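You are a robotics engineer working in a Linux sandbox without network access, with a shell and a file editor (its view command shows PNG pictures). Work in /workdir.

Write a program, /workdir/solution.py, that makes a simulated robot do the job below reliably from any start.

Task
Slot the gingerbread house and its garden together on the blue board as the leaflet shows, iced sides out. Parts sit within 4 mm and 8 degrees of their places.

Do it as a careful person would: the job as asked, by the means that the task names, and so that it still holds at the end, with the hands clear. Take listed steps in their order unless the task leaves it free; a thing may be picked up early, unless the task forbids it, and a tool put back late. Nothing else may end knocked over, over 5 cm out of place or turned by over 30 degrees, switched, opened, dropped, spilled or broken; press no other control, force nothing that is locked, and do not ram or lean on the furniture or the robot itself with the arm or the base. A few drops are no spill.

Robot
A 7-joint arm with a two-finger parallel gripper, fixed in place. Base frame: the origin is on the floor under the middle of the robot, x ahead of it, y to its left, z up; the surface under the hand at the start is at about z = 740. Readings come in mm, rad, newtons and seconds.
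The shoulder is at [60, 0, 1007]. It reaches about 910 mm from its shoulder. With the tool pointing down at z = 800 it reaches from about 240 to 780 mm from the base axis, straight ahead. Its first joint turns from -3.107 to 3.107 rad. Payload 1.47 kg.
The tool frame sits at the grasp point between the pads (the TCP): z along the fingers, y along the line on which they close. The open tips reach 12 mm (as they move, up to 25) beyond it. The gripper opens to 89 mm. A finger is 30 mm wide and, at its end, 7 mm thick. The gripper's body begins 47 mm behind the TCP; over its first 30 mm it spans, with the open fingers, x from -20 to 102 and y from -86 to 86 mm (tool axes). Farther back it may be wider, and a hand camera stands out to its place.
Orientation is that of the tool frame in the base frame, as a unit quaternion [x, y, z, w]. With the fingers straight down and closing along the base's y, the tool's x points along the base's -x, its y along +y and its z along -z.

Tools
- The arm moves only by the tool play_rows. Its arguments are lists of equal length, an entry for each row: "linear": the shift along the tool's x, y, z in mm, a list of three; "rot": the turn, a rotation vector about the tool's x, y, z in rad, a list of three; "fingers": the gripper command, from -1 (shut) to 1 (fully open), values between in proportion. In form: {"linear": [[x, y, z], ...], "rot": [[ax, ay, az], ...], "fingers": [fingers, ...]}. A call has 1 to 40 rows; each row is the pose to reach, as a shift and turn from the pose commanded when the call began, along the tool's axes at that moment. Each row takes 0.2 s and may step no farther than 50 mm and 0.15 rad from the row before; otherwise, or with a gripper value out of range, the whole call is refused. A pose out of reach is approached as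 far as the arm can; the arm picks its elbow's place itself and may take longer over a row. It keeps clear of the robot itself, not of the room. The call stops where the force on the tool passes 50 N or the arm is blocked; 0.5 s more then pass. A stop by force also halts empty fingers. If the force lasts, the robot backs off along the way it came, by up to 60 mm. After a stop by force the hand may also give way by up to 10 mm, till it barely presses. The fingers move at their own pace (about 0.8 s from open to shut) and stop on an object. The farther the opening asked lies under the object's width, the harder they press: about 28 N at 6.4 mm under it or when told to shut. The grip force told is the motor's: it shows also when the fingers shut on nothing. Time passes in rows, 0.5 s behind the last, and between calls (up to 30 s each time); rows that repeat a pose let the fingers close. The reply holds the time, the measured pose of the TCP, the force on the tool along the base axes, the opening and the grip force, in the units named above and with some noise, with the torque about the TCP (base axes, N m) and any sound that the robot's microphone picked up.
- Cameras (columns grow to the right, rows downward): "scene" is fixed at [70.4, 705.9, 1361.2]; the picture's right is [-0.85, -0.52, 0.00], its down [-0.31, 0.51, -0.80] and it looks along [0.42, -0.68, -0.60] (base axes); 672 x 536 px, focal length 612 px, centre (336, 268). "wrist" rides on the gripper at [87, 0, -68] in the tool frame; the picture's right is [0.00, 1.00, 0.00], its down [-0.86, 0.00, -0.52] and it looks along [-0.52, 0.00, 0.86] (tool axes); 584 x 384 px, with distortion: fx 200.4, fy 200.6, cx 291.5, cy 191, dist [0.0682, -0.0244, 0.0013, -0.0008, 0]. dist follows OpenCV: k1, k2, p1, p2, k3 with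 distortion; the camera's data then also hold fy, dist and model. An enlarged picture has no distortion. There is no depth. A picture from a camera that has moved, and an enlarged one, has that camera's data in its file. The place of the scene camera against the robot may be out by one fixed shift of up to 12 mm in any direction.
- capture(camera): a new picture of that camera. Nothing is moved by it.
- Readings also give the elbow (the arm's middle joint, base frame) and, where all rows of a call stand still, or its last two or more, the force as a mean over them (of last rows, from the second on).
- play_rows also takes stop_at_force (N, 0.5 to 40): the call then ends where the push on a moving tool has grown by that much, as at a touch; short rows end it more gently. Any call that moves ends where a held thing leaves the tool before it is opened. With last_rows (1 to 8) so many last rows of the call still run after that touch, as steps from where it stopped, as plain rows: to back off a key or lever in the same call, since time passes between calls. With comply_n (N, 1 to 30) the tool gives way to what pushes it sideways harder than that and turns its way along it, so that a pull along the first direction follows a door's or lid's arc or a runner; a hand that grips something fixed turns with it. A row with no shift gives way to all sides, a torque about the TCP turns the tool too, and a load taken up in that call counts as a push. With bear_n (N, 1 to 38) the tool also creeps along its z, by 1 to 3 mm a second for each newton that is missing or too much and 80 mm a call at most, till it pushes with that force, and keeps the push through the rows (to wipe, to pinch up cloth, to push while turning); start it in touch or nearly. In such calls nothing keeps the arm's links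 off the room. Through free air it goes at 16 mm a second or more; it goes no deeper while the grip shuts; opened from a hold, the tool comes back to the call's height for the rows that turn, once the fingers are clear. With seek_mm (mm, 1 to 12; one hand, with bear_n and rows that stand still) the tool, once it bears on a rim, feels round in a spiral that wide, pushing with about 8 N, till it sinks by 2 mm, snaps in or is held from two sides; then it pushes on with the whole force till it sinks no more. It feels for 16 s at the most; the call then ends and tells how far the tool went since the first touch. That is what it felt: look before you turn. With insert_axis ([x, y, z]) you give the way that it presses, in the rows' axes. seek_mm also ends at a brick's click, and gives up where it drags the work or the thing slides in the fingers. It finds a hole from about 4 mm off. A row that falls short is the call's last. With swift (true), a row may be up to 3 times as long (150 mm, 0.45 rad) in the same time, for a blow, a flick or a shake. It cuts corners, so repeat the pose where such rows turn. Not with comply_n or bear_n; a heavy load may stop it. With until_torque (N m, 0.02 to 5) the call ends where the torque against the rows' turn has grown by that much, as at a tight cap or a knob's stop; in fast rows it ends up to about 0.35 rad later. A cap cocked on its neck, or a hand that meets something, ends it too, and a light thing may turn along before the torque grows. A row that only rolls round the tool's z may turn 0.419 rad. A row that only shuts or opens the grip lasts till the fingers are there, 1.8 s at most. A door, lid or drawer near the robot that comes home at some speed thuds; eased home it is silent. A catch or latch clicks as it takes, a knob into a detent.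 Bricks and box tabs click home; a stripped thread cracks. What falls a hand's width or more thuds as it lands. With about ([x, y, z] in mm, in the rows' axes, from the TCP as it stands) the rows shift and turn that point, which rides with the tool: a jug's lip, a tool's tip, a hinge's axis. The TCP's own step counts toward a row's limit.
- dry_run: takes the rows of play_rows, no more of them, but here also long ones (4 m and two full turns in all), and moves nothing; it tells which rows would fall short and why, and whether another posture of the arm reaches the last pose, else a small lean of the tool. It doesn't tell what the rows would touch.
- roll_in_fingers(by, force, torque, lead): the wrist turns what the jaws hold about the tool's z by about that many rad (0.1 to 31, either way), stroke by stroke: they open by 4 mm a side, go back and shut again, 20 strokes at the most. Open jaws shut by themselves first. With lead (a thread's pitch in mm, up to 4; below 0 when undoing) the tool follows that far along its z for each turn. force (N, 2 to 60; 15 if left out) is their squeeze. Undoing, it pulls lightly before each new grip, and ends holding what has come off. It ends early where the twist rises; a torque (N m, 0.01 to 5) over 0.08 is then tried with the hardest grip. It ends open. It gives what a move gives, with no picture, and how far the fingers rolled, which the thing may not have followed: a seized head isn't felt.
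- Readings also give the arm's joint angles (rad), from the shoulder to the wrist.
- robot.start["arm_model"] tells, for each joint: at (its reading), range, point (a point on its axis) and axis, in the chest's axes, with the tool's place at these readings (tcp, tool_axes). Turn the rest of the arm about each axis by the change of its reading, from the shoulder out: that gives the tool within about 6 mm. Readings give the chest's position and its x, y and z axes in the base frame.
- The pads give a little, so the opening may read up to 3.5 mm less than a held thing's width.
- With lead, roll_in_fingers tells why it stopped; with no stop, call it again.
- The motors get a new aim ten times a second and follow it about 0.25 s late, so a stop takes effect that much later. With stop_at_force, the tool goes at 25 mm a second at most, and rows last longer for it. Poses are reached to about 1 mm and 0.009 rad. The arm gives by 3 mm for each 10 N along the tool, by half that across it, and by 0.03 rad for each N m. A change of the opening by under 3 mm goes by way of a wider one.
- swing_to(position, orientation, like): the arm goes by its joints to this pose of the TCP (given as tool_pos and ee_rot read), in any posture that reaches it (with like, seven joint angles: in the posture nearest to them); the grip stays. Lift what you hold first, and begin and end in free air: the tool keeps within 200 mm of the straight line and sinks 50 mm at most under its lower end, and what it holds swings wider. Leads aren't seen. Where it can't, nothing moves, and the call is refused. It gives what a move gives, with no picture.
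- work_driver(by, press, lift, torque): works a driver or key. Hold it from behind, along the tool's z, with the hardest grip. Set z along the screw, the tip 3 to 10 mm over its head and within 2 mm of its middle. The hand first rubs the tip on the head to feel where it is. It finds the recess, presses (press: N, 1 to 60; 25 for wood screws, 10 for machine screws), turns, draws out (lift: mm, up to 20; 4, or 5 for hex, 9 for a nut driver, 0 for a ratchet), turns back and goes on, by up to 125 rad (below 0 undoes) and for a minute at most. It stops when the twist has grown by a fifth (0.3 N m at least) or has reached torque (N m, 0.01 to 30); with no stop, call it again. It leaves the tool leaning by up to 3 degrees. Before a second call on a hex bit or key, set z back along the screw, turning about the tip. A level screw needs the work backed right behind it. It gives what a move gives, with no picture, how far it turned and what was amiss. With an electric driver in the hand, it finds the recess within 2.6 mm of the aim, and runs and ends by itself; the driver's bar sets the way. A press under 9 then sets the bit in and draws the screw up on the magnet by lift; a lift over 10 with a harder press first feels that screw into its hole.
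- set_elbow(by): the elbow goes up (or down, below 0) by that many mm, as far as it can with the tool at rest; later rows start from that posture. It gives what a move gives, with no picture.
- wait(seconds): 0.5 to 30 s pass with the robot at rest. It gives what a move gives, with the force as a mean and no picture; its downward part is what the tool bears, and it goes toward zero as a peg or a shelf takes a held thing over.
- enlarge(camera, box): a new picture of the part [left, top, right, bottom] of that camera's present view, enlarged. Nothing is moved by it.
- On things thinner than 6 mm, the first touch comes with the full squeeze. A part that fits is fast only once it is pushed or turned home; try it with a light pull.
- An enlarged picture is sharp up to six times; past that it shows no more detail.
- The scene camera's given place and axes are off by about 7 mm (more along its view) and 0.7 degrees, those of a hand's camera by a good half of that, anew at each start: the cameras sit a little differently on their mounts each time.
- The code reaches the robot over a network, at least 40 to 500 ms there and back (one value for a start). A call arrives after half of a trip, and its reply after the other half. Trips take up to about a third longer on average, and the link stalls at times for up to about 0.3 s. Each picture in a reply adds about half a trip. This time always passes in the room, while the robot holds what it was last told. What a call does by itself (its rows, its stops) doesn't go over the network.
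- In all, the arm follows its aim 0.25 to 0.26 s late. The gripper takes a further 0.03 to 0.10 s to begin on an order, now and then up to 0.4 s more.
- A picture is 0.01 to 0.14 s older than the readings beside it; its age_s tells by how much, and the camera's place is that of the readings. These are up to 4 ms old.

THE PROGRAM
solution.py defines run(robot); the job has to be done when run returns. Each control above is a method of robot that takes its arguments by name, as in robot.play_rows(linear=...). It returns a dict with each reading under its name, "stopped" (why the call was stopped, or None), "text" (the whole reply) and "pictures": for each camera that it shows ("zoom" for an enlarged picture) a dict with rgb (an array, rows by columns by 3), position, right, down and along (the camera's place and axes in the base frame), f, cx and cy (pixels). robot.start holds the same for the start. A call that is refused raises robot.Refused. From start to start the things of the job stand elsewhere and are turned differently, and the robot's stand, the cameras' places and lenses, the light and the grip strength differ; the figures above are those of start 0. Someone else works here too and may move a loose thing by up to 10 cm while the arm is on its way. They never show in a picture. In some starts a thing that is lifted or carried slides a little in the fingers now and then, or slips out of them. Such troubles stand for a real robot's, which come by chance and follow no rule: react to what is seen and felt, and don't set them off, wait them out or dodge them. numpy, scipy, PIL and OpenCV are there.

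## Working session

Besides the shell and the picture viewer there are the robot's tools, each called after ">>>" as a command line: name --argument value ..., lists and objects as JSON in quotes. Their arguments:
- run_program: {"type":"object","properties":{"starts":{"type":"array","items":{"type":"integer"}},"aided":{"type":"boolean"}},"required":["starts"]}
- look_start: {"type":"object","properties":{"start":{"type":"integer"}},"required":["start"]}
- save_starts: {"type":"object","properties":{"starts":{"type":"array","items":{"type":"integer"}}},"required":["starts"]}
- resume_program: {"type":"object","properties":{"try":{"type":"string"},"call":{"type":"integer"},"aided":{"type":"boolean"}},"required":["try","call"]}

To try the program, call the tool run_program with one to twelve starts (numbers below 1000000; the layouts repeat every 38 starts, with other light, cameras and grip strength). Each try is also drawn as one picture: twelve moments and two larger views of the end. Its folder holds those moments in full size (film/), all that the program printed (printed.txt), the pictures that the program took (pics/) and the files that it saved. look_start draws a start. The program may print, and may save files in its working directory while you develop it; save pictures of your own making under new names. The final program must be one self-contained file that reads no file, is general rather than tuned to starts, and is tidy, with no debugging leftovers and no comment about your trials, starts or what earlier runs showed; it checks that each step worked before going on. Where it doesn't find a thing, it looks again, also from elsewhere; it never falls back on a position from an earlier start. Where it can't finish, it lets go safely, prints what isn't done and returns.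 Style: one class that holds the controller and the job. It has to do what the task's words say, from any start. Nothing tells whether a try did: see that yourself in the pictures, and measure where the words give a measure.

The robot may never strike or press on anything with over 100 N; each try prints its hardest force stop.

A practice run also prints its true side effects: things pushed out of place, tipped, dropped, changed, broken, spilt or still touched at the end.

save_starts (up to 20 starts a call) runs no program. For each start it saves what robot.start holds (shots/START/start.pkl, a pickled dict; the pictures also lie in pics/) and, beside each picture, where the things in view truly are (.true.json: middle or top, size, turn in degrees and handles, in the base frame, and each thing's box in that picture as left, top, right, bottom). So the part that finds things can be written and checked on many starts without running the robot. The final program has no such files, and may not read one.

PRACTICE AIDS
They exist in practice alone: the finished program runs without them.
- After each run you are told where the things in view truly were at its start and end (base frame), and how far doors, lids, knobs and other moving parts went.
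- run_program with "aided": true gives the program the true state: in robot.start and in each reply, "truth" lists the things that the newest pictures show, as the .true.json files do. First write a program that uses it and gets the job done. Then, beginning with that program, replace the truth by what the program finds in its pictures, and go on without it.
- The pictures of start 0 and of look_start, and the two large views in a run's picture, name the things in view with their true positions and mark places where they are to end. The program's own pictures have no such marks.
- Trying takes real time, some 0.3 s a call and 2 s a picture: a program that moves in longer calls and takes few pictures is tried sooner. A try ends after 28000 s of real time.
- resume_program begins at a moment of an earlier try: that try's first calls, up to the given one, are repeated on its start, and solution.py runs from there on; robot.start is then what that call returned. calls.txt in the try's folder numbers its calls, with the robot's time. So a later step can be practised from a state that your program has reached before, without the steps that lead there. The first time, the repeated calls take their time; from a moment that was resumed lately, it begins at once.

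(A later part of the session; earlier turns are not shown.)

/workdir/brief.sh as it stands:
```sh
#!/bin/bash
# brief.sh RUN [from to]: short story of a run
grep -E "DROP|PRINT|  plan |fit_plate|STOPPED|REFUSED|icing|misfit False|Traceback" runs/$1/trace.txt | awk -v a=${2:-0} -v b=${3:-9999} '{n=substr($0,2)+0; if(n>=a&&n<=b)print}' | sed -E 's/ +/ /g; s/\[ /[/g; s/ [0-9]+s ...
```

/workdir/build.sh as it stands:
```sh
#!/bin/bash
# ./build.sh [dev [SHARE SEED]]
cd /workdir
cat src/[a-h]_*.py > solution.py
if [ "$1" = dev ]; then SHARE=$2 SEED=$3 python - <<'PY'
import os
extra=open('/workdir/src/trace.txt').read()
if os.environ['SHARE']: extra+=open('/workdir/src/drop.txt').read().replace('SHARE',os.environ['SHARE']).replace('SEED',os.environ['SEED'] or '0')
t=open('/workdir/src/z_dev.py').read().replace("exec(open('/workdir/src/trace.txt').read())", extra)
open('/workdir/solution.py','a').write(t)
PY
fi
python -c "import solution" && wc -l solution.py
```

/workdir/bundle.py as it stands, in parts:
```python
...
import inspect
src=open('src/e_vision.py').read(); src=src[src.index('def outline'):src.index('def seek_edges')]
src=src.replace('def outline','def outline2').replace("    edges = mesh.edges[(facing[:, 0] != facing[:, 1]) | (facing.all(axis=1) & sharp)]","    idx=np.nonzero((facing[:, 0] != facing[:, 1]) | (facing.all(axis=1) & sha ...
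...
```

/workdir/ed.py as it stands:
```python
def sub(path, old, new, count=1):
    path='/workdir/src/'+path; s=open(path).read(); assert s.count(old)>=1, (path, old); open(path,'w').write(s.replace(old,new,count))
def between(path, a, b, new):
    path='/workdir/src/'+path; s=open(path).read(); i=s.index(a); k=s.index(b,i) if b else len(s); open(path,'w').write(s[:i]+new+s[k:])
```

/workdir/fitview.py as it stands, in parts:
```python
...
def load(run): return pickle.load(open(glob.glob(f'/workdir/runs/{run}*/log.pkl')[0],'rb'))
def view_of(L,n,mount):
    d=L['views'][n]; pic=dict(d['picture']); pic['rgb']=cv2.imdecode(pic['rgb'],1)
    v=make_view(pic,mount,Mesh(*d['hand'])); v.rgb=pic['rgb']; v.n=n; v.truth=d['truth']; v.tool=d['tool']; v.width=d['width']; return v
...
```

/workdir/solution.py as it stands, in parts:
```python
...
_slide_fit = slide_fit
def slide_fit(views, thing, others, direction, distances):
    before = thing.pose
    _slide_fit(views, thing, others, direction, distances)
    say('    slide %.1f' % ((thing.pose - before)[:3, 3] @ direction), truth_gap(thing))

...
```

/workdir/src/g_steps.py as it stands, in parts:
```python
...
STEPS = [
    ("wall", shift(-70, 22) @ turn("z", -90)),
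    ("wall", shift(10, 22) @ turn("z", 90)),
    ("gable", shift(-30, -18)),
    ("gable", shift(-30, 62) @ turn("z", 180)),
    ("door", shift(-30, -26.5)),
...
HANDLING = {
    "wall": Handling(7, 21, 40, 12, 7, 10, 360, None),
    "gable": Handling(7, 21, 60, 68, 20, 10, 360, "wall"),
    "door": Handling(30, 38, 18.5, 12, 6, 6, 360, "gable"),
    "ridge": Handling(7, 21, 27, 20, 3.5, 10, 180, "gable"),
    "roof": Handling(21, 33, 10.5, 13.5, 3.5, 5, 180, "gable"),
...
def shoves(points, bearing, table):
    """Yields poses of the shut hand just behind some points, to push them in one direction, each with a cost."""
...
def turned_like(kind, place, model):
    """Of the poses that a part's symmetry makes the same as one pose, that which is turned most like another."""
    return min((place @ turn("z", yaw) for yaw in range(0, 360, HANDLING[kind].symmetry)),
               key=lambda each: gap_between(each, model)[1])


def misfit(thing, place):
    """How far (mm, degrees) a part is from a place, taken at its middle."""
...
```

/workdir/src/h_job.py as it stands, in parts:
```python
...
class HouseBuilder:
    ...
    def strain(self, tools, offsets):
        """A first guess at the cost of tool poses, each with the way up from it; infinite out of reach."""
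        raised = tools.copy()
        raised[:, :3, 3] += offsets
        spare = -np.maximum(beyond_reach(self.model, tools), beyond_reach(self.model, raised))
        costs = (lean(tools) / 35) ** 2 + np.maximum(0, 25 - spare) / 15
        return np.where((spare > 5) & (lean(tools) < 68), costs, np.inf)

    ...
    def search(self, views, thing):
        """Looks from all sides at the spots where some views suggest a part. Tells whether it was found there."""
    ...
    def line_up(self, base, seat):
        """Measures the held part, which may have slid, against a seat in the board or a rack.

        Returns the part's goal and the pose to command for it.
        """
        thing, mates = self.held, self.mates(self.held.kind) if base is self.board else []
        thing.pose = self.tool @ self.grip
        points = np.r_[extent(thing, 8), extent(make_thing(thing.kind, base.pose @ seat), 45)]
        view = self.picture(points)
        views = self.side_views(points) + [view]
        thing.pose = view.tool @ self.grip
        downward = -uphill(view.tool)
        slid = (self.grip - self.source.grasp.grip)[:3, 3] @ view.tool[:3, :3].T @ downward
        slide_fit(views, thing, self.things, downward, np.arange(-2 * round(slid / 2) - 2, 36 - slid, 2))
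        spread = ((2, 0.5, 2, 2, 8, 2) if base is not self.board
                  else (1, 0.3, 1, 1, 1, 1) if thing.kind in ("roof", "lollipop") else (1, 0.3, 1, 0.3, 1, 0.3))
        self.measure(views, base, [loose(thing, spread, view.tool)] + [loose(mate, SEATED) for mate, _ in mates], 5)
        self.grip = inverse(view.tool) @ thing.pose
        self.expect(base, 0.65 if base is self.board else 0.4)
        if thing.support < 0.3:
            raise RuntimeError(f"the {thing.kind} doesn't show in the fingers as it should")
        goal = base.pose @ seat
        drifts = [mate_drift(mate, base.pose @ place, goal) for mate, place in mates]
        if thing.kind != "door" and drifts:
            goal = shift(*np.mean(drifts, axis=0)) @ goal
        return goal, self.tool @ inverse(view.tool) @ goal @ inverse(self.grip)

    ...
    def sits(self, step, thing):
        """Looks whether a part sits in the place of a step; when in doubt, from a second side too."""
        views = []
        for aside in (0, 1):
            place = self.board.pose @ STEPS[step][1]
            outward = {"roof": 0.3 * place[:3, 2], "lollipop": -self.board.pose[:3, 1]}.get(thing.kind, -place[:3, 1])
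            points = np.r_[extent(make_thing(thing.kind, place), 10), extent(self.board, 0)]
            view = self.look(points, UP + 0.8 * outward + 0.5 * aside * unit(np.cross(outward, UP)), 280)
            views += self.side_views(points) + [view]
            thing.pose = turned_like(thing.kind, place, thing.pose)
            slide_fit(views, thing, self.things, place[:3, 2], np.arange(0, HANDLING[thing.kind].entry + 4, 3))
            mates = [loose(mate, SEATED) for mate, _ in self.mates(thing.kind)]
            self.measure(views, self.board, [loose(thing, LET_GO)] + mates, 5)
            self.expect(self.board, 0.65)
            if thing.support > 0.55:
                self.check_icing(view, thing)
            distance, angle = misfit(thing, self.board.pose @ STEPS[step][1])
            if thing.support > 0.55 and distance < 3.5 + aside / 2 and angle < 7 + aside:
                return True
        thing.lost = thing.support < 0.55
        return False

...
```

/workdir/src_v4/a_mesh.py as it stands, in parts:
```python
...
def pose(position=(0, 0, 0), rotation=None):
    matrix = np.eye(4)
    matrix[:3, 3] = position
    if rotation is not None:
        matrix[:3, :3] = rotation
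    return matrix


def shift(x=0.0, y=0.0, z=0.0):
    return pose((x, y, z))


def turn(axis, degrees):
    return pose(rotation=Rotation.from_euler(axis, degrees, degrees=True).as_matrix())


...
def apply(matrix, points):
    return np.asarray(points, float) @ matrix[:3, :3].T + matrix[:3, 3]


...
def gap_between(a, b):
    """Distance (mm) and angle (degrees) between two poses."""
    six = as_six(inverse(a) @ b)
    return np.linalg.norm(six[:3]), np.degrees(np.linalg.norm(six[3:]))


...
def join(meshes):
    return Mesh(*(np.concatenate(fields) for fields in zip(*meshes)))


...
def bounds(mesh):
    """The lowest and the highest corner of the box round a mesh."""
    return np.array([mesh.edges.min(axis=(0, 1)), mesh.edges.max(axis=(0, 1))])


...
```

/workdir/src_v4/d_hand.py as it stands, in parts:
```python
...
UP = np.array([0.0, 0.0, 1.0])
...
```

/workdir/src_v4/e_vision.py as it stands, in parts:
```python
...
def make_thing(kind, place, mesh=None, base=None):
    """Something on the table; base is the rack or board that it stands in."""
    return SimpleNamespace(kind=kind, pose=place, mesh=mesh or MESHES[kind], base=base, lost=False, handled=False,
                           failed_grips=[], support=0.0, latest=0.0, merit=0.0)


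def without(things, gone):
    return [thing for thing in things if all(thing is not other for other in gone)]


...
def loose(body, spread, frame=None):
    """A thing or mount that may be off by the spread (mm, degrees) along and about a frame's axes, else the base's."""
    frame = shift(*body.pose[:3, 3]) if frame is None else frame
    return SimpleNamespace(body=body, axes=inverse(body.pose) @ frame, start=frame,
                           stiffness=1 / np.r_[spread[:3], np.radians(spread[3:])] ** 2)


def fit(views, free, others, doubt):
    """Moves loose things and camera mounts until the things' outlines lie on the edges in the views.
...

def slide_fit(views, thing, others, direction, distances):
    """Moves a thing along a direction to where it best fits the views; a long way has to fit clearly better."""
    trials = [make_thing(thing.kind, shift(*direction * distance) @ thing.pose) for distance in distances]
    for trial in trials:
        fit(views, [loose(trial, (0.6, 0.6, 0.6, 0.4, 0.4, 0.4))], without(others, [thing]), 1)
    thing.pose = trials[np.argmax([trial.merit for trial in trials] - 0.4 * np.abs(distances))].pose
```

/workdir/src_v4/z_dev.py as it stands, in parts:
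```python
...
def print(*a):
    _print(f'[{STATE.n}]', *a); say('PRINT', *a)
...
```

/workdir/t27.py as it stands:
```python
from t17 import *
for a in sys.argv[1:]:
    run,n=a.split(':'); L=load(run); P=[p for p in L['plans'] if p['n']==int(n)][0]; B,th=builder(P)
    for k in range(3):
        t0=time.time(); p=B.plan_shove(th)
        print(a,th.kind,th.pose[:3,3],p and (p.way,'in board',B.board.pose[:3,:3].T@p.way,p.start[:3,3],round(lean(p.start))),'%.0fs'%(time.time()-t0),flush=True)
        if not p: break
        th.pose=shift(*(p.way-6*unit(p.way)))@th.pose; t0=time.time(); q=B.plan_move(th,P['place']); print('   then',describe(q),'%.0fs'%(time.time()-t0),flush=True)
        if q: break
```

```bash
cd /workdir; python - <<'E'
from ed import *
between('h_job.py','''        for bearing in range(0, 360, 15):
            ways =''','''        for cost, tool, ways in sorted(options''','''        low, high = self.ground.min(axis=0) - 5, self.ground.max(axis=0) + 5
        for bearing in range(0, 360, 15):
            ways = apply(turn("z", bearing), np.arange(0, 81, 10)[:, None] * (1, 0, 0))
            trail = skin + ways[:, None]
            rooms, spots = np.minimum(others.query(trail)[0], 60), trail[..., :2]
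            touching = (rooms < 3).sum(axis=1)
            free = (touching <= 1.2 * touching[0] + 3) & ((spots > low) & (spots < high)).all(axis=(1, 2))
            last = np.logical_and.accumulate(free).sum() - 1
            merits = rooms.mean(axis=1) / 4 - np.linalg.norm(spots - (450, 0), axis=2).mean(axis=1) / 25
            for tool, cost in shoves(skin, bearing, self.table) if last > 1 else ():
                cost += self.strain(np.array([tool, shift(*ways[last]) @ tool]), 60 * UP).max() - merits[last]
                options.append((cost, tool, ways[:last + 1]))
''')
E
python t27.py 031_start26:521 030_start21:468 032_start30:354 032_start32:361 032_start37:357 032_start34:506; (python t5.py $(seq 0 18) > f1.txt 2>&1 &) ; python t5.py $(seq 19 37) > f2.txt; sleep 20; cat f1.txt f2.txt
```

```text
031_start26:521 lollipop [ 459.6 -132.5  761.1] None 29s
030_start21:468 roof [705.4  87.8 765.8] (array([-20.7,  77.3,   0. ]), 'in board', array([ -0.9, -80. ,   0. ]), array([717.8,   6.1, 790.9]), 0) 1s
   then 16.8 to [ 374. -346.] w 7 open 17 at [52. 51.  3.] lean 64 30 5s
032_start30:354 lollipop [ 731.  -354.2  752.5] (array([-40. , -69.3,   0. ]), 'in board', array([55.6, 57.5, -0.1]), array([ 735.7, -325.5,  776.6]), 20) 1s
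   then 3.8 to board w 22.8 open 33 at [-19.   1.   8.] lean 40 41 0s
032_start32:361 lollipop [ 446.1 -390.9  752.1] (array([-80.,   0.,   0.]), 'in board', array([-78.8,  13.8,   0.1]), array([ 479. , -389.8,  775.5]), 0) 1s
   then 0.1 to [307. 413.] w 22.8 open 33 at [-16.  -0.   3.] lean 0 1 1s
032_start37:357 lollipop [ 736.4 -290.3  762. ] (array([ -0., -80.,   0.]), 'in board', array([ 0.5, 80. , -0.1]), array([ 726.2, -257.7,  785.1]), 20) 1s
   then 2.1 to [495. 385.] w 22.8 open 33 at [-21.  -1.   5.] lean 24 24 1s
032_start34:506 lollipop [769.6 -49.1 752.2] (array([ 5.2, 19.3,  0. ]), 'in board', array([ -4. , -19.6,   0. ]), array([751.9, -94.6, 769.8]), 20) 1s
   then 0.3 to [ 385. -312.] w 22.8 open 33 at [-18.  -0.  10.] lean 8 7 3s
0 [583.  97.] -90 door:4.8(23,23)1s loll:4.3(39,41)1s 5s
1 [530.   8.] -99 door:4.8(23,23)1s lollSTOP[ 385. -306.]:0.5(15,15)1s loll:4.2(39,40)1s 6s
2 [476. -26.] -15 door:4.7(24,24)1s loll:4.1(39,40)0s 4s
3 [528. -48.] 17 door:4.4(23,23)1s 4s
4 [540. -50.] -90 door:4.7(23,23)1s loll:4.3(32,49)0s loll:4.2(23,57)1s 6s
5 [477. -43.] 13 door:4.6(23,23)1s lollSTOP[374. 379.]:4.8(0,0)4s loll:5.4(31,49)1s 10s
6 [414. -79.] 15 door:4.5(23,23)1s loll:5.9(39,42)1s 11s
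7 [513. -26.] -4 door:4.7(24,24)1s 5s
8 [460.  22.] -14 door:4.5(24,24)1s lollSTOP[ 416. -273.]:5.1(8,16)7s 11s
9 [376. -54.] 4 door:4.5(23,23)1s loll:4.2(31,49)1s lollSTOP[330. 355.]:1.7(23,23)3s 13s
10 [510. -60.] -23 door:4.4(23,23)1s loll:5.1(48,45)1s 4s
11 [441.  -4.] -21 door:4.6(23,24)1s loll:4.2(48,32)1s 8s
12 [542. -14.] -95 door:4.6(23,23)1s lollSTOP[481. 409.]:0.9(0,0)8s lollSTOP[479. 406.]:4.0(15,11)1s 12s
13 [525. -89.] -98 door:5.3(23,23)1s lollSTOP[403. 340.]:2.7(32,32)1s loll:4.2(39,40)1s 5s
14 [622.  58.] 2 gabl:5.7(13,0)0s door:5.7(24,24)1s loll:6.9(31,49)2s 5s
15 [500. -58.] -98 door:4.6(23,23)1s loll:4.8(40,42)1s 4s
16 [588.   4.] -87 door:4.4(23,24)1s lollSTOP[ 467. -187.]:1.7(23,23)1s lollSTOP[ 467. -187.]:0.7(15,15)3s 7s
17 [409. -14.] -19 door:4.8(23,23)1s 8s
18 [512.   8.] -5 door:4.7(23,23)1s lollSTOP[419. 341.]:4.3(8,7)7s 11s
19 [507. -27.] -165 door:4.6(23,23)1s loll:4.2(48,44)0s 4s
20 [424.  -2.] 29 door:4.4(23,23)1s 10s
21 [527.  58.] -164 door:4.8(23,23)1s 4s
22 [466.  90.] -5 door:4.6(23,23)1s lollSTOP[ 377. -308.]:1.3(0,0)1s 5s
23 [491.   8.] -83 door:5.1(23,23)1s lollSTOP[696.  50.]:1.3(15,15)1s 5s
24 [468. -43.] 174 door:4.5(23,23)1s lollSTOP[374. 340.]:0.0(0,0)3s 7s
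25 [550.   0.] 93 door:4.4(23,24)1s loll:5.1(40,31)1s lollSTOP[ 397. -305.]:0.2(0,0)1s 4s
26 [489. -85.] -2 door:4.6(23,24)1s loll:4.9(48,34)1s 11s
27 [559.  67.] 158 door:4.3(24,24)1s 3s
28 [ 536. -114.] -91 door:4.7(23,23)1s loll:4.8(48,44)1s 5s
29 [734.  -5.] -92 gabl:9.6(3,7)0s door:4.6(23,24)1s lollSTOP[526.  40.]:5.3(39,39)1s 5s
30 [460. -26.] -166 door:4.7(23,23)1s 4s
31 [ 479. -116.] 163 door:4.5(23,23)1s lollSTOP[372. 340.]:3.1(7,8)7s 11s
32 [405. -11.] 10 door:4.7(23,23)1s loll:4.8(23,57)1s lollSTOP[651.  82.]:0.0(0,0)2s 10s
33 [548. -31.] -179 door:4.6(23,24)1s lollSTOP[674. 355.]:4.6(16,6)2s 6s
34 [568.  36.] 176 door:4.4(23,23)1s lollSTOP[379. 319.]:0.2(8,7)2s 6s
35 [499.  52.] 91 door:4.2(24,24)1s loll:9.1(40,41)4s lollSTOP[ 413. -319.]:7.1(0,0)4s 12s
36 [544.  23.] 167 door:4.4(23,23)1s lollSTOP[ 441. -140.]:2.2(15,15)3s 6s
37 [611.  -5.] -180 door:4.5(23,24)1s lollSTOP[526. 385.]:1.0(15,15)1s 4s
```

```bash
cd /workdir; awk '{n=substr($0,2)+0; if(n>=170&&n<=225)print}' runs/032_start37/trace.txt | cut -c1-200
```

```text
[170   296s]       follow {'stop_at_force': 5} True err [-0.07 -0.26  0.1 ] F [0.3, -0.5, 0.2] w 20.9 0.0
[171   298s]       follow {} True err [-0.07 -0.26  0.3 ] F [0.2, -0.5, -0.1] w 6.6 23.9
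[172   300s]  slot_in 
[173   302s]   line_up board
[176   303s]        slide 0.2 truth-fit [ 0.3 -0.6 -0.7]
[176   303s]        fit board moved [-0.09  0.04  0.08] [ 0.    0.   -0.04] sup 0.96/0.97 at [611.  -4. 753.]
[176   303s]        fit ridge moved [ 0.05  0.03 -0.26] [ 0.01  0.1  -0.04] sup 0.86/0.86 truth-fit [ 0.3 -0.5 -0.5]
[176   303s]        fit gable moved [-0.04 -0.08 -0.  ] [ 0.05 -0.08 -0.02] sup 0.97/0.97 truth-fit [0.2 0.2 0.5]
[176   303s]        fit gable moved [-0.01  0.03 -0.01] [-0.19 -0.06 -0.08] sup 1.00/1.00 truth-fit [-0.4 -0.4  0.7]
[176   303s]        fit mount moved [-0.02 -0.06 -0.03] [ 0. -0. -0.] sup 0.00/0.00 
[177   306s]   line_up board
[180   308s]        slide 0.1 truth-fit [ 0.3 -0.2  0.3]
[180   308s]        fit board moved [ 0.11 -0.14  0.13] [ 0.01  0.   -0.04] sup 0.96/0.96 at [610.  -4. 753.]
[180   308s]        fit ridge moved [-0.37 -0.08  0.05] [-0.02  0.32  0.05] sup 0.53/0.53 truth-fit [ 0.4 -0.4  0.2]
[180   308s]        fit gable moved [ 0.03 -0.18 -0.  ] [-0.03  0.04 -0.03] sup 0.92/0.92 truth-fit [0.3 0.1 0.5]
[180   308s]        fit gable moved [-0.11 -0.09 -0.01] [ 0.02 -0.03 -0.06] sup 1.00/1.00 truth-fit [-0.3 -0.3  0.7]
[180   308s]        fit mount moved [-0.04  0.01 -0.03] [-0. -0.  0.] sup 0.00/0.00 
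[181   314s]       follow {'stop_at_force': 10} True err [0.36 0.29 1.32] F [-1.8, 0.3, 1.3] w 6.6 23.3
[181   314s]   let_go 
[182   315s]        follow {} True err [0.06 0.29 0.52] F [0.3, 0.9, 0.2] w 21.4 0.1
[183   317s]  sits 5 ridge
[188   322s]       slide 6.0 truth-fit [ 1.5 -0.1 -6.8]
[188   322s]       fit board moved [-0.1  -0.08  0.07] [ 0.01 -0.01  0.01] sup 0.97/0.95 at [611.  -4. 753.]
[188   322s]       fit ridge moved [ 0.18 -0.03 -0.1 ] [-0.31 -0.2  -0.15] sup 0.59/0.46 truth-fit [ 1.4 -0.  -6.7]
[188   322s]       fit gable moved [-0.23 -0.38  0.  ] [ 0.07 -0.19 -0.07] sup 0.92/0.89 truth-fit [-0.1 -0.3  0.5]
[188   322s]       fit gable moved [ 0.31  0.23 -0.  ] [-0.05  0.25 -0.15] sup 0.95/0.90 truth-fit [-0.8 -0.6  0.7]
[188   322s]       fit mount moved [ 0.01 -0.03 -0.13] [ 0.    0.   -0.01] sup 0.00/0.00 
[192   327s]       slide 5.6 truth-fit [ 1.3 -0.2 -6.5]
[192   327s]       fit board moved [0.08 0.05 0.07] [ 0.01 -0.01  0.02] sup 0.98/0.98 at [610.  -4. 753.]
[192   327s]       fit ridge moved [-0.18  0.06 -0.53] [-0.26  0.32  0.15] sup 0.62/0.36 truth-fit [ 1.1 -0.1 -5.9]
[192   327s]       fit gable moved [-0.07 -0.16  0.01] [-0.24  0.02  0.04] sup 0.93/0.89 truth-fit [-0.1 -0.3  0.5]
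[192   327s]       fit gable moved [ 0.12  0.04 -0.02] [ 0.26 -0.02  0.17] sup 0.98/0.96 truth-fit [-0.9 -0.4  0.7]
[192   327s]       fit mount moved [-0.07 -0.02 -0.19] [-0.    0.01 -0.01] sup 0.00/0.00 
[192   327s]    misfit False [5.05 1.05]
[192   327s]  !! do_step RuntimeError("the ridge doesn't sit in its place")
[192   327s] PRINT Part 6: the ridge doesn't sit in its place
[192   327s] do_step 5
[192   327s]  sits 5 ridge
[196   332s]       slide 5.8 truth-fit [ 1.5  0.  -6.7]
[196   332s]       fit board moved [-0.    0.16 -0.01] [ 0.01 -0.   -0.02] sup 0.98/0.96 at [610.  -4. 753.]
[196   332s]       fit ridge moved [ 0.17  0.   -0.32] [-0.36 -0.08 -0.07] sup 0.63/0.50 truth-fit [ 1.3  0.2 -6.4]
[196   332s]       fit gable moved [-0.05  0.09 -0.  ] [-0.01  0.03 -0.01] sup 0.92/0.88 truth-fit [-0.2 -0.2  0.5]
[196   332s]       fit gable moved [-0.01 -0.01 -0.01] [-0.07 -0.05 -0.18] sup 0.95/0.91 truth-fit [-0.9 -0.4  0.7]
[196   332s]       fit mount moved [ 0.04 -0.03 -0.02] [-0.    0.01 -0.  ] sup 0.00/0.00 
[200   337s]       slide -1.2 truth-fit [-0.6  0.1  0.3]
[200   337s]       fit board moved [-0.1  -0.02 -0.03] [ 0.01 -0.01  0.01] sup 0.98/0.97 at [611.  -4. 753.]
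[200   337s]       fit ridge moved [ 0.03  0.36 -0.84] [-0.5   0.05 -0.01] sup 0.99/0.98 truth-fit [-1.3  0.2  1.2]
[200   337s]       fit gable moved [-0.07 -0.04  0.  ] [-0.1   0.    0.03] sup 0.95/0.96 truth-fit [-0.2 -0.1  0.5]
[200   337s]       fit gable moved [ 0.12 -0.07 -0.02] [0.12 0.02 0.16] sup 0.98/0.96 truth-fit [-1.  -0.3  0.7]
[200   337s]       fit mount moved [-0.07  0.01  0.01] [ 0.  0. -0.] sup 0.00/0.00 
[200   337s]    misfit True [3.39 0.96]
[200   337s] do_step 6
[200   337s]  inspect roof
[200   337s]   examine roof
[210   354s]        fit roof moved [ 1.21 -1.23 -2.42] [ 0.33  0.38 -0.01] sup 0.94/0.97 truth-fit [ 0.4 -0.4 -0.4]
[210   354s]  plan_move roof
[210   354s]    plan 2.5 to board w 21 open 33 back 0.0 at [-4.  0. 40.] lean 35 0
[210   354s]  pick roof
[216   363s]       fit roof moved [-0.14 -0.02 -0.22] [-0.08 -0.43 -0.04] sup 0.96/1.00 truth-fit [ 0.4 -0.2 -0.2]
[217   367s]       follow {'stop_at_force': 5} True err [0.45 0.5  0.46] F [0.0, -0.8, -0.1] w 33.2 0.1
[218   369s]       follow {} True err [0.45 0.9  0.56] F [-0.9, 0.3, 0.9] w 20.3 23.8
[219   372s]  slot_in 
[221   376s]   line_up board
[224   377s]        slide 0.2 truth-fit [ 1.  -0.6  0.4]
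[224   377s]        fit board moved [ 0.02 -0.05 -0.05] [0.   0.   0.02] sup 0.94/0.98 at [611.  -4. 753.]
[224   377s]        fit roof moved [-0.03 -0.01 -0.05] [-0.02  0.33  0.01] sup 0.83/0.89 truth-fit [ 1.  -0.5  0.5]
[224   377s]        fit gable moved [ 0.09 -0.02  0.  ] [ 0.13  0.14 -0.  ] sup 0.60/0.60 truth-fit [-0.  -0.3  0.5]
[224   377s]        fit gable moved [-0.09  0.15 -0.  ] [-0.1  -0.1   0.16] sup 0.60/0.60 truth-fit [-0.8 -0.5  0.7]
[224   377s]        fit mount moved [-0.15 -0.01  0.03] [-0. -0. -0.] sup 0.00/0.00 
[225   382s]   line_up board
```

```bash
cd /workdir; python - <<'E'
from ed import *
sub('e_vision.py','def slide_fit(views, thing, others, direction, distances):','def slide_fit(views, thing, others, direction, distances, doubt):')
sub('e_vision.py','fit(views, [loose(trial, (0.6, 0.6, 0.6, 0.4, 0.4, 0.4))], without(others, [thing]), 1)','fit(views, [loose(trial, doubt * np.repeat((0.6, 0.4), 3))], without(others, [thing]), doubt)')
sub('h_job.py','36 - slid, 2))','36 - slid, 2), 1)')
sub('h_job.py','entry + 4, 3))','entry + 4, 3), 2.5)')
sub('trace.txt','def slide_fit(views, thing, others, direction, distances):','def slide_fit(views, thing, others, direction, distances, doubt):')
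sub('trace.txt','_slide_fit(views, thing, others, direction, distances)','_slide_fit(views, thing, others, direction, distances, doubt)')
E
cat > t30.py <<'E'
# replay the sits checks with two doubts
from fitview import *
import re
exec(open('src/g_steps.py').read())
for run in sys.argv[1:]:
    L=load(run); lines=open(f'runs/{run}/trace.txt').read().split('\n'); out=[]
    for i,l in enumerate(lines):
        m=re.search(r'sits (\d+) ',l)
        if not m: continue
        step=int(m.group(1)); kind=STEPS[step][0]; n=int(lines[i+1][1:].split()[0])
        F=[f for f in L['fits'] if f['n']==n and f['free'][0][0]=='board']
        if not F: continue
        f=F[0]; V=[view_of(L,k,SimpleNamespace(pose=m)) for k,m in zip(f['views'],f['mounts'])]
        board=make_thing('board',f['free'][0][1]); rest=[make_thing(k,p) for k,p in f['others']]+[make_thing(k,b) for k,b,_ in f['free'][2:] if k!='mount']+[board]
        place=board.pose@STEPS[step][1]; row=[]
        for doubt in (1,2.5):
            t=make_thing(kind,turned_like(kind,place,f['free'][1][2])); t0=time.time()
            slide_fit(V,t,rest,place[:3,2],np.arange(0,HANDLING[kind].entry+4,3),doubt)
            fit(V,[loose(t,(3,3,3,4,4,4))],rest,5); row.append('%.1f/%.2f'%(misfit(t,place)[0],t.support))
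        out.append(kind[:4]+' '+' '.join(row))
    print(run,' | '.join(out),flush=True)
E
(python t30.py 032_start37 032_start31 032_start33 > f1.txt &); python t30.py 032_start35 032_start36 032_start34; sleep 15; cat f1.txt
```

```text
032_start35 wall 1.1/0.99 1.1/0.99 | wall 0.8/0.98 0.8/0.98 | gabl 1.9/0.93 1.9/0.93 | gabl 1.6/0.90 1.6/0.89 | door 1.9/0.95 1.9/0.93 | ridg 1.6/1.00 1.6/1.00 | roof 1.7/0.98 1.7/0.98 | roof 3.0/0.94 3.0/0.94 | shor 1.7/0.99 1.7/0.99 | tall 1.4/0.92 1.5/0.92 | loll 1.3/0.91 1.3/0.92 | loll 1.3/0.93 1.3/0.91 | fenc 0.7/1.00 0.7/1.00
032_start36 wall 0.8/1.00 0.8/1.00 | wall 1.1/0.96 1.1/0.96 | gabl 1.0/0.97 1.1/0.93 | gabl 1.5/0.85 1.5/0.85 | door 1.4/0.94 1.4/0.94 | ridg 1.9/0.99 1.9/0.99 | roof 2.3/0.96 2.3/0.96 | roof 2.4/0.95 2.4/0.95 | shor 1.2/0.97 1.2/0.97 | tall 1.2/0.98 1.2/0.98 | loll 0.7/0.87 0.7/0.88 | loll 2.2/0.88 2.1/0.87 | fenc 0.8/0.98 0.8/0.98
032_start34 wall 0.8/0.99 0.8/0.99 | wall 1.0/0.99 1.0/0.99 | gabl 0.7/0.97 0.8/0.96 | gabl 0.3/0.92 0.3/0.92 | door 0.8/0.97 0.8/0.97 | ridg 0.6/0.98 0.6/0.98 | roof 1.9/0.93 1.9/0.94 | roof 1.3/0.98 1.3/0.98 | shor 0.3/0.99 0.3/0.99 | tall 1.2/0.97 1.2/0.96 | loll 2.0/0.92 2.0/0.91 | loll 1.2/0.91 1.3/0.90 | fenc 0.4/1.00 0.4/1.00 | roof 2.6/0.25 2.1/0.30 | roof 2.1/0.93 2.1/0.93 | gabl 1.1/0.95 1.0/0.94
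032_start37 wall 1.1/0.98 1.1/0.98 | wall 1.5/0.98 1.5/0.98 | gabl 1.6/0.97 1.6/0.97 | gabl 1.9/0.84 1.9/0.84 | door 1.8/0.98 2.8/0.98 | ridg 5.9/0.59 3.5/0.99 | ridg 5.4/0.63 3.7/0.99 | roof 3.2/1.00 3.2/1.00 | roof 1.2/0.98 1.2/0.98 | shor 1.3/0.95 1.3/0.95 | tall 2.9/0.98 2.6/0.98 | loll 1.3/0.94 1.2/0.94
032_start31 wall 0.5/0.98 0.5/0.98 | wall 0.7/0.98 0.7/0.98 | gabl 0.9/0.99 0.9/0.99 | gabl 1.0/0.93 1.0/0.93 | door 0.7/0.90 0.9/0.92 | ridg 1.2/1.00 1.2/1.00 | roof 1.4/0.96 1.4/0.96 | roof 1.7/0.95 1.7/0.95 | shor 0.6/0.99 0.6/0.99 | tall 0.3/0.98 0.3/0.98 | loll 0.9/0.95 0.9/0.95 | loll 1.4/0.93 1.4/0.93 | fenc 0.5/0.99 0.5/0.99
032_start33 wall 0.9/0.98 0.9/0.98 | wall 0.9/0.99 0.9/0.99 | gabl 0.8/0.99 0.8/0.99 | gabl 1.2/0.86 1.2/0.86 | door 1.2/0.93 1.2/0.93 | ridg 1.1/1.00 1.1/1.00 | roof 1.3/0.94 1.3/0.94 | roof 2.1/0.98 2.1/0.98 | shor 1.0/0.99 1.0/0.99 | tall 1.6/0.95 1.6/0.95 | loll 0.9/0.91 0.9/0.91 | loll 10.8/0.33 1.3/0.91 | fenc 0.6/0.99 0.6/0.99
```

```bash
cd /workdir; python - <<'E'
from ed import *
between('g_steps.py','def misfit(','    if thing.kind == "lollipop":\n        angle','''def misfit(thing, place):
    """How far (mm, degrees) a part is from a place, taken at its middle. It can't be lower than what bears it."""
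    middle, place = bounds(thing.mesh).mean(axis=0), turned_like(thing.kind, place, thing.pose)
    offset = apply(thing.pose, middle) - apply(place, middle)
    distance, angle = np.linalg.norm([*offset[:2], max(offset[2], 0)]), gap_between(thing.pose, place)[1]
''')
E
sed -n '/^def misfit/,/return distance/p' src/g_steps.py; python t30.py 032_start37; grep -h "misfit" runs/0{28,29,30,31,32}*/trace.txt | awk '{gsub(/[\[\]]/,""); print $(NF-2), int($(NF-1)*2)/2}' | sort | uniq -c
```

```text
def misfit(thing, place):
    """How far (mm, degrees) a part is from a place, taken at its middle. It can't be lower than what bears it."""
    middle, place = bounds(thing.mesh).mean(axis=0), turned_like(thing.kind, place, thing.pose)
    offset = apply(thing.pose, middle) - apply(place, middle)
    distance, angle = np.linalg.norm([*offset[:2], max(offset[2], 0)]), gap_between(thing.pose, place)[1]
    if thing.kind == "lollipop":
        angle = np.degrees(np.arccos(np.clip(thing.pose[:3, 2] @ place[:3, 2], -1, 1)))
    return distance, angle
032_start37 wall 0.7/0.98 0.7/0.98 | wall 1.1/0.98 1.0/0.98 | gabl 0.7/0.97 0.7/0.97 | gabl 1.3/0.84 1.3/0.84 | door 1.8/0.98 2.8/0.98 | ridg 5.9/0.59 2.9/0.99 | ridg 5.4/0.63 2.9/0.99 | roof 1.6/1.00 1.6/1.00 | roof 0.4/0.98 0.4/0.98 | shor 0.1/0.95 0.1/0.95 | tall 2.4/0.98 2.2/0.98 | loll 1.3/0.94 1.2/0.94
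      1 False 1.5
      1 False 5
      1 False 7.5
     18 True 0
    110 True 0.5
     83 True 1
     49 True 1.5
     26 True 2
      9 True 2.5
      5 True 3
```

```bash
cd /workdir; ./brief.sh 032_start33 50 130; ./brief.sh 032_start34 225 400;  awk '{n=substr($0,2)+0; if(n>=222&&n<=240)print}' runs/032_start34/trace.txt | cut -c1-200
```

```text
[51] icing wall 0.142 2218 expected True
[54] icing wall 0.096 4092 expected True
[54] plan 2.5 to board w 7 open 21 back 0.0 at [-0. 0. 75.] lean 0 0
[62] STOPPED: the held thing left the tool | [428.8, 220.6, 962.9] [-0.2, 0.3, 1.7] 0.0
[62] PRINT Part 2: the wall slipped out of the fingers
[75] icing wall 0.111 3477 expected True
[75] plan 2.6 to board w 7 open 21 back 0.0 at [-0. -0. 75.] lean 0 0
[99] icing wall 0.128 3368 expected True
[102] icing gable 0.088 5370 expected True
[102] plan 0.6 to board w 7 open 21 back 0.0 at [-0. 0. 85.] lean 1 0
[126] icing gable 0.098 3947 expected True
[129] icing gable 0.090 5362 expected True
[129] plan 0.7 to board w 7 open 21 back 0.0 at [-0. -0. 85.] lean 0 0
[227] plan 1.1 to board w 21 open 33 back 0.0 at [3. 0. 38.] lean 12 23
[236] swing_to STOPPED: the held thing left the tool | [523.6, -3.4, 972.7] [0.0, -0.4, 0.8] 0.0
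[236] PRINT Part 8: the roof slipped out of the fingers
[264] fit_plate [600. -118. 780.74] sup 0.85 merit 290 truth-fit [0.1 1.2 -0.8]
[270] plan 5.4 to [380. 319.] w 76.0 open 87 back -14.0 at [-0. 11. -9.] lean 14 14
[296] plan 14.8 to [363. 347.] w 76.0 open 87 back -14.0 at [-0. -32. -11.] lean 60 61
[305] STOPPED: the held thing left the tool | [409.7, 305.0, 848.1] [-0.1, 0.5, 1.2] 0.2
[305] PRINT Part 8: the roof slipped out of the fingers
[335] fit_plate [396. 314. 774.74] sup 0.98 merit 487 truth-fit [0.3 1.1 -0.7]
[341] plan 13.7 to [381. 277.] w 7 open 17 back 0.0 at [49. -0. 4.] lean 61 31
[386] fit_plate [390. 296. 768.74] sup 0.96 merit 567 truth-fit [-0.4 1. -0.2]
[392] plan 1.0 to board w 21 open 33 back 0.0 at [3. -0. 38.] lean 12 23
[227   393s]        fit roof moved [-0.71  0.67 -2.75] [ 0.06  0.11 -0.04] sup 0.98/0.99 truth-fit [-0.5  1.   0.1]
[227   393s]  plan_move roof
[227   393s]    plan 1.1 to board w 21 open 33 back 0.0 at [ 3.  0. 38.] lean 12 23
[227   393s]  pick roof
[232   401s]       fit roof moved [0.1  0.08 0.76] [0.06 0.77 0.02] sup 0.96/0.92 truth-fit [-0.4  0.8 -0.6]
[233   405s]       follow {'stop_at_force': 5} True err [-0.15 -0.04  0.78] F [-0.1, 0.1, -0.2] w 32.4 0.0
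[234   407s]       follow {} True err [-0.15  0.06  0.68] F [0.4, 0.7, 0.0] w 20.4 26.9
[235   409s]  slot_in 
[236   411s]       swing_to STOPPED: the held thing left the tool; the commanded pose is now the measured one | [523.6, -3.4, 972.7] [0.0, -0.4, 0.8] 0.0
[236   411s]   !! slot_in RuntimeError('the roof slipped out of the fingers')
[236   411s]  !! do_step RuntimeError('the roof slipped out of the fingers')
[236   411s] PRINT Part 8: the roof slipped out of the fingers
[236   411s] track_down roof
[236   411s]  examine roof
```

```bash
cd /workdir; ./build.sh dev; awk 'length>120' solution.py | head -5
```

```text
2061 solution.py
NAMES = {'house board': 'board', 'gingerbread side wall': 'wall', 'gingerbread gable': 'gable', 'gingerbread roof panel': 'roof',
            LOG['calls'].append(dict(n=STATE.n, name=name, kw=kw, reply={k: v for k, v in reply.items() if k != 'pictures'}))
            if reply.get('stopped'): say('   ', name, 'STOPPED:', reply['stopped'], '|', reply['tool_pos'], reply['ft_force'], reply['grip_width'])
                if any(w in line.lower() for w in ('sound', 'heard', 'thud', 'click', 'microphone', 'slid', 'slip')): say('    TEXT', line[:200])
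    LOG.setdefault('views', {})[v.n] = dict(picture={k: (cv2.imencode('.jpg', x, [cv2.IMWRITE_JPEG_QUALITY, 96, cv2.IMWRITE_JPEG_SAMPLING_FACTOR, cv2.IMWRITE_JPEG_SAMPLING_FACTOR_444])[1] if k == 'rgb' else x) for k, x in picture.items()},
```

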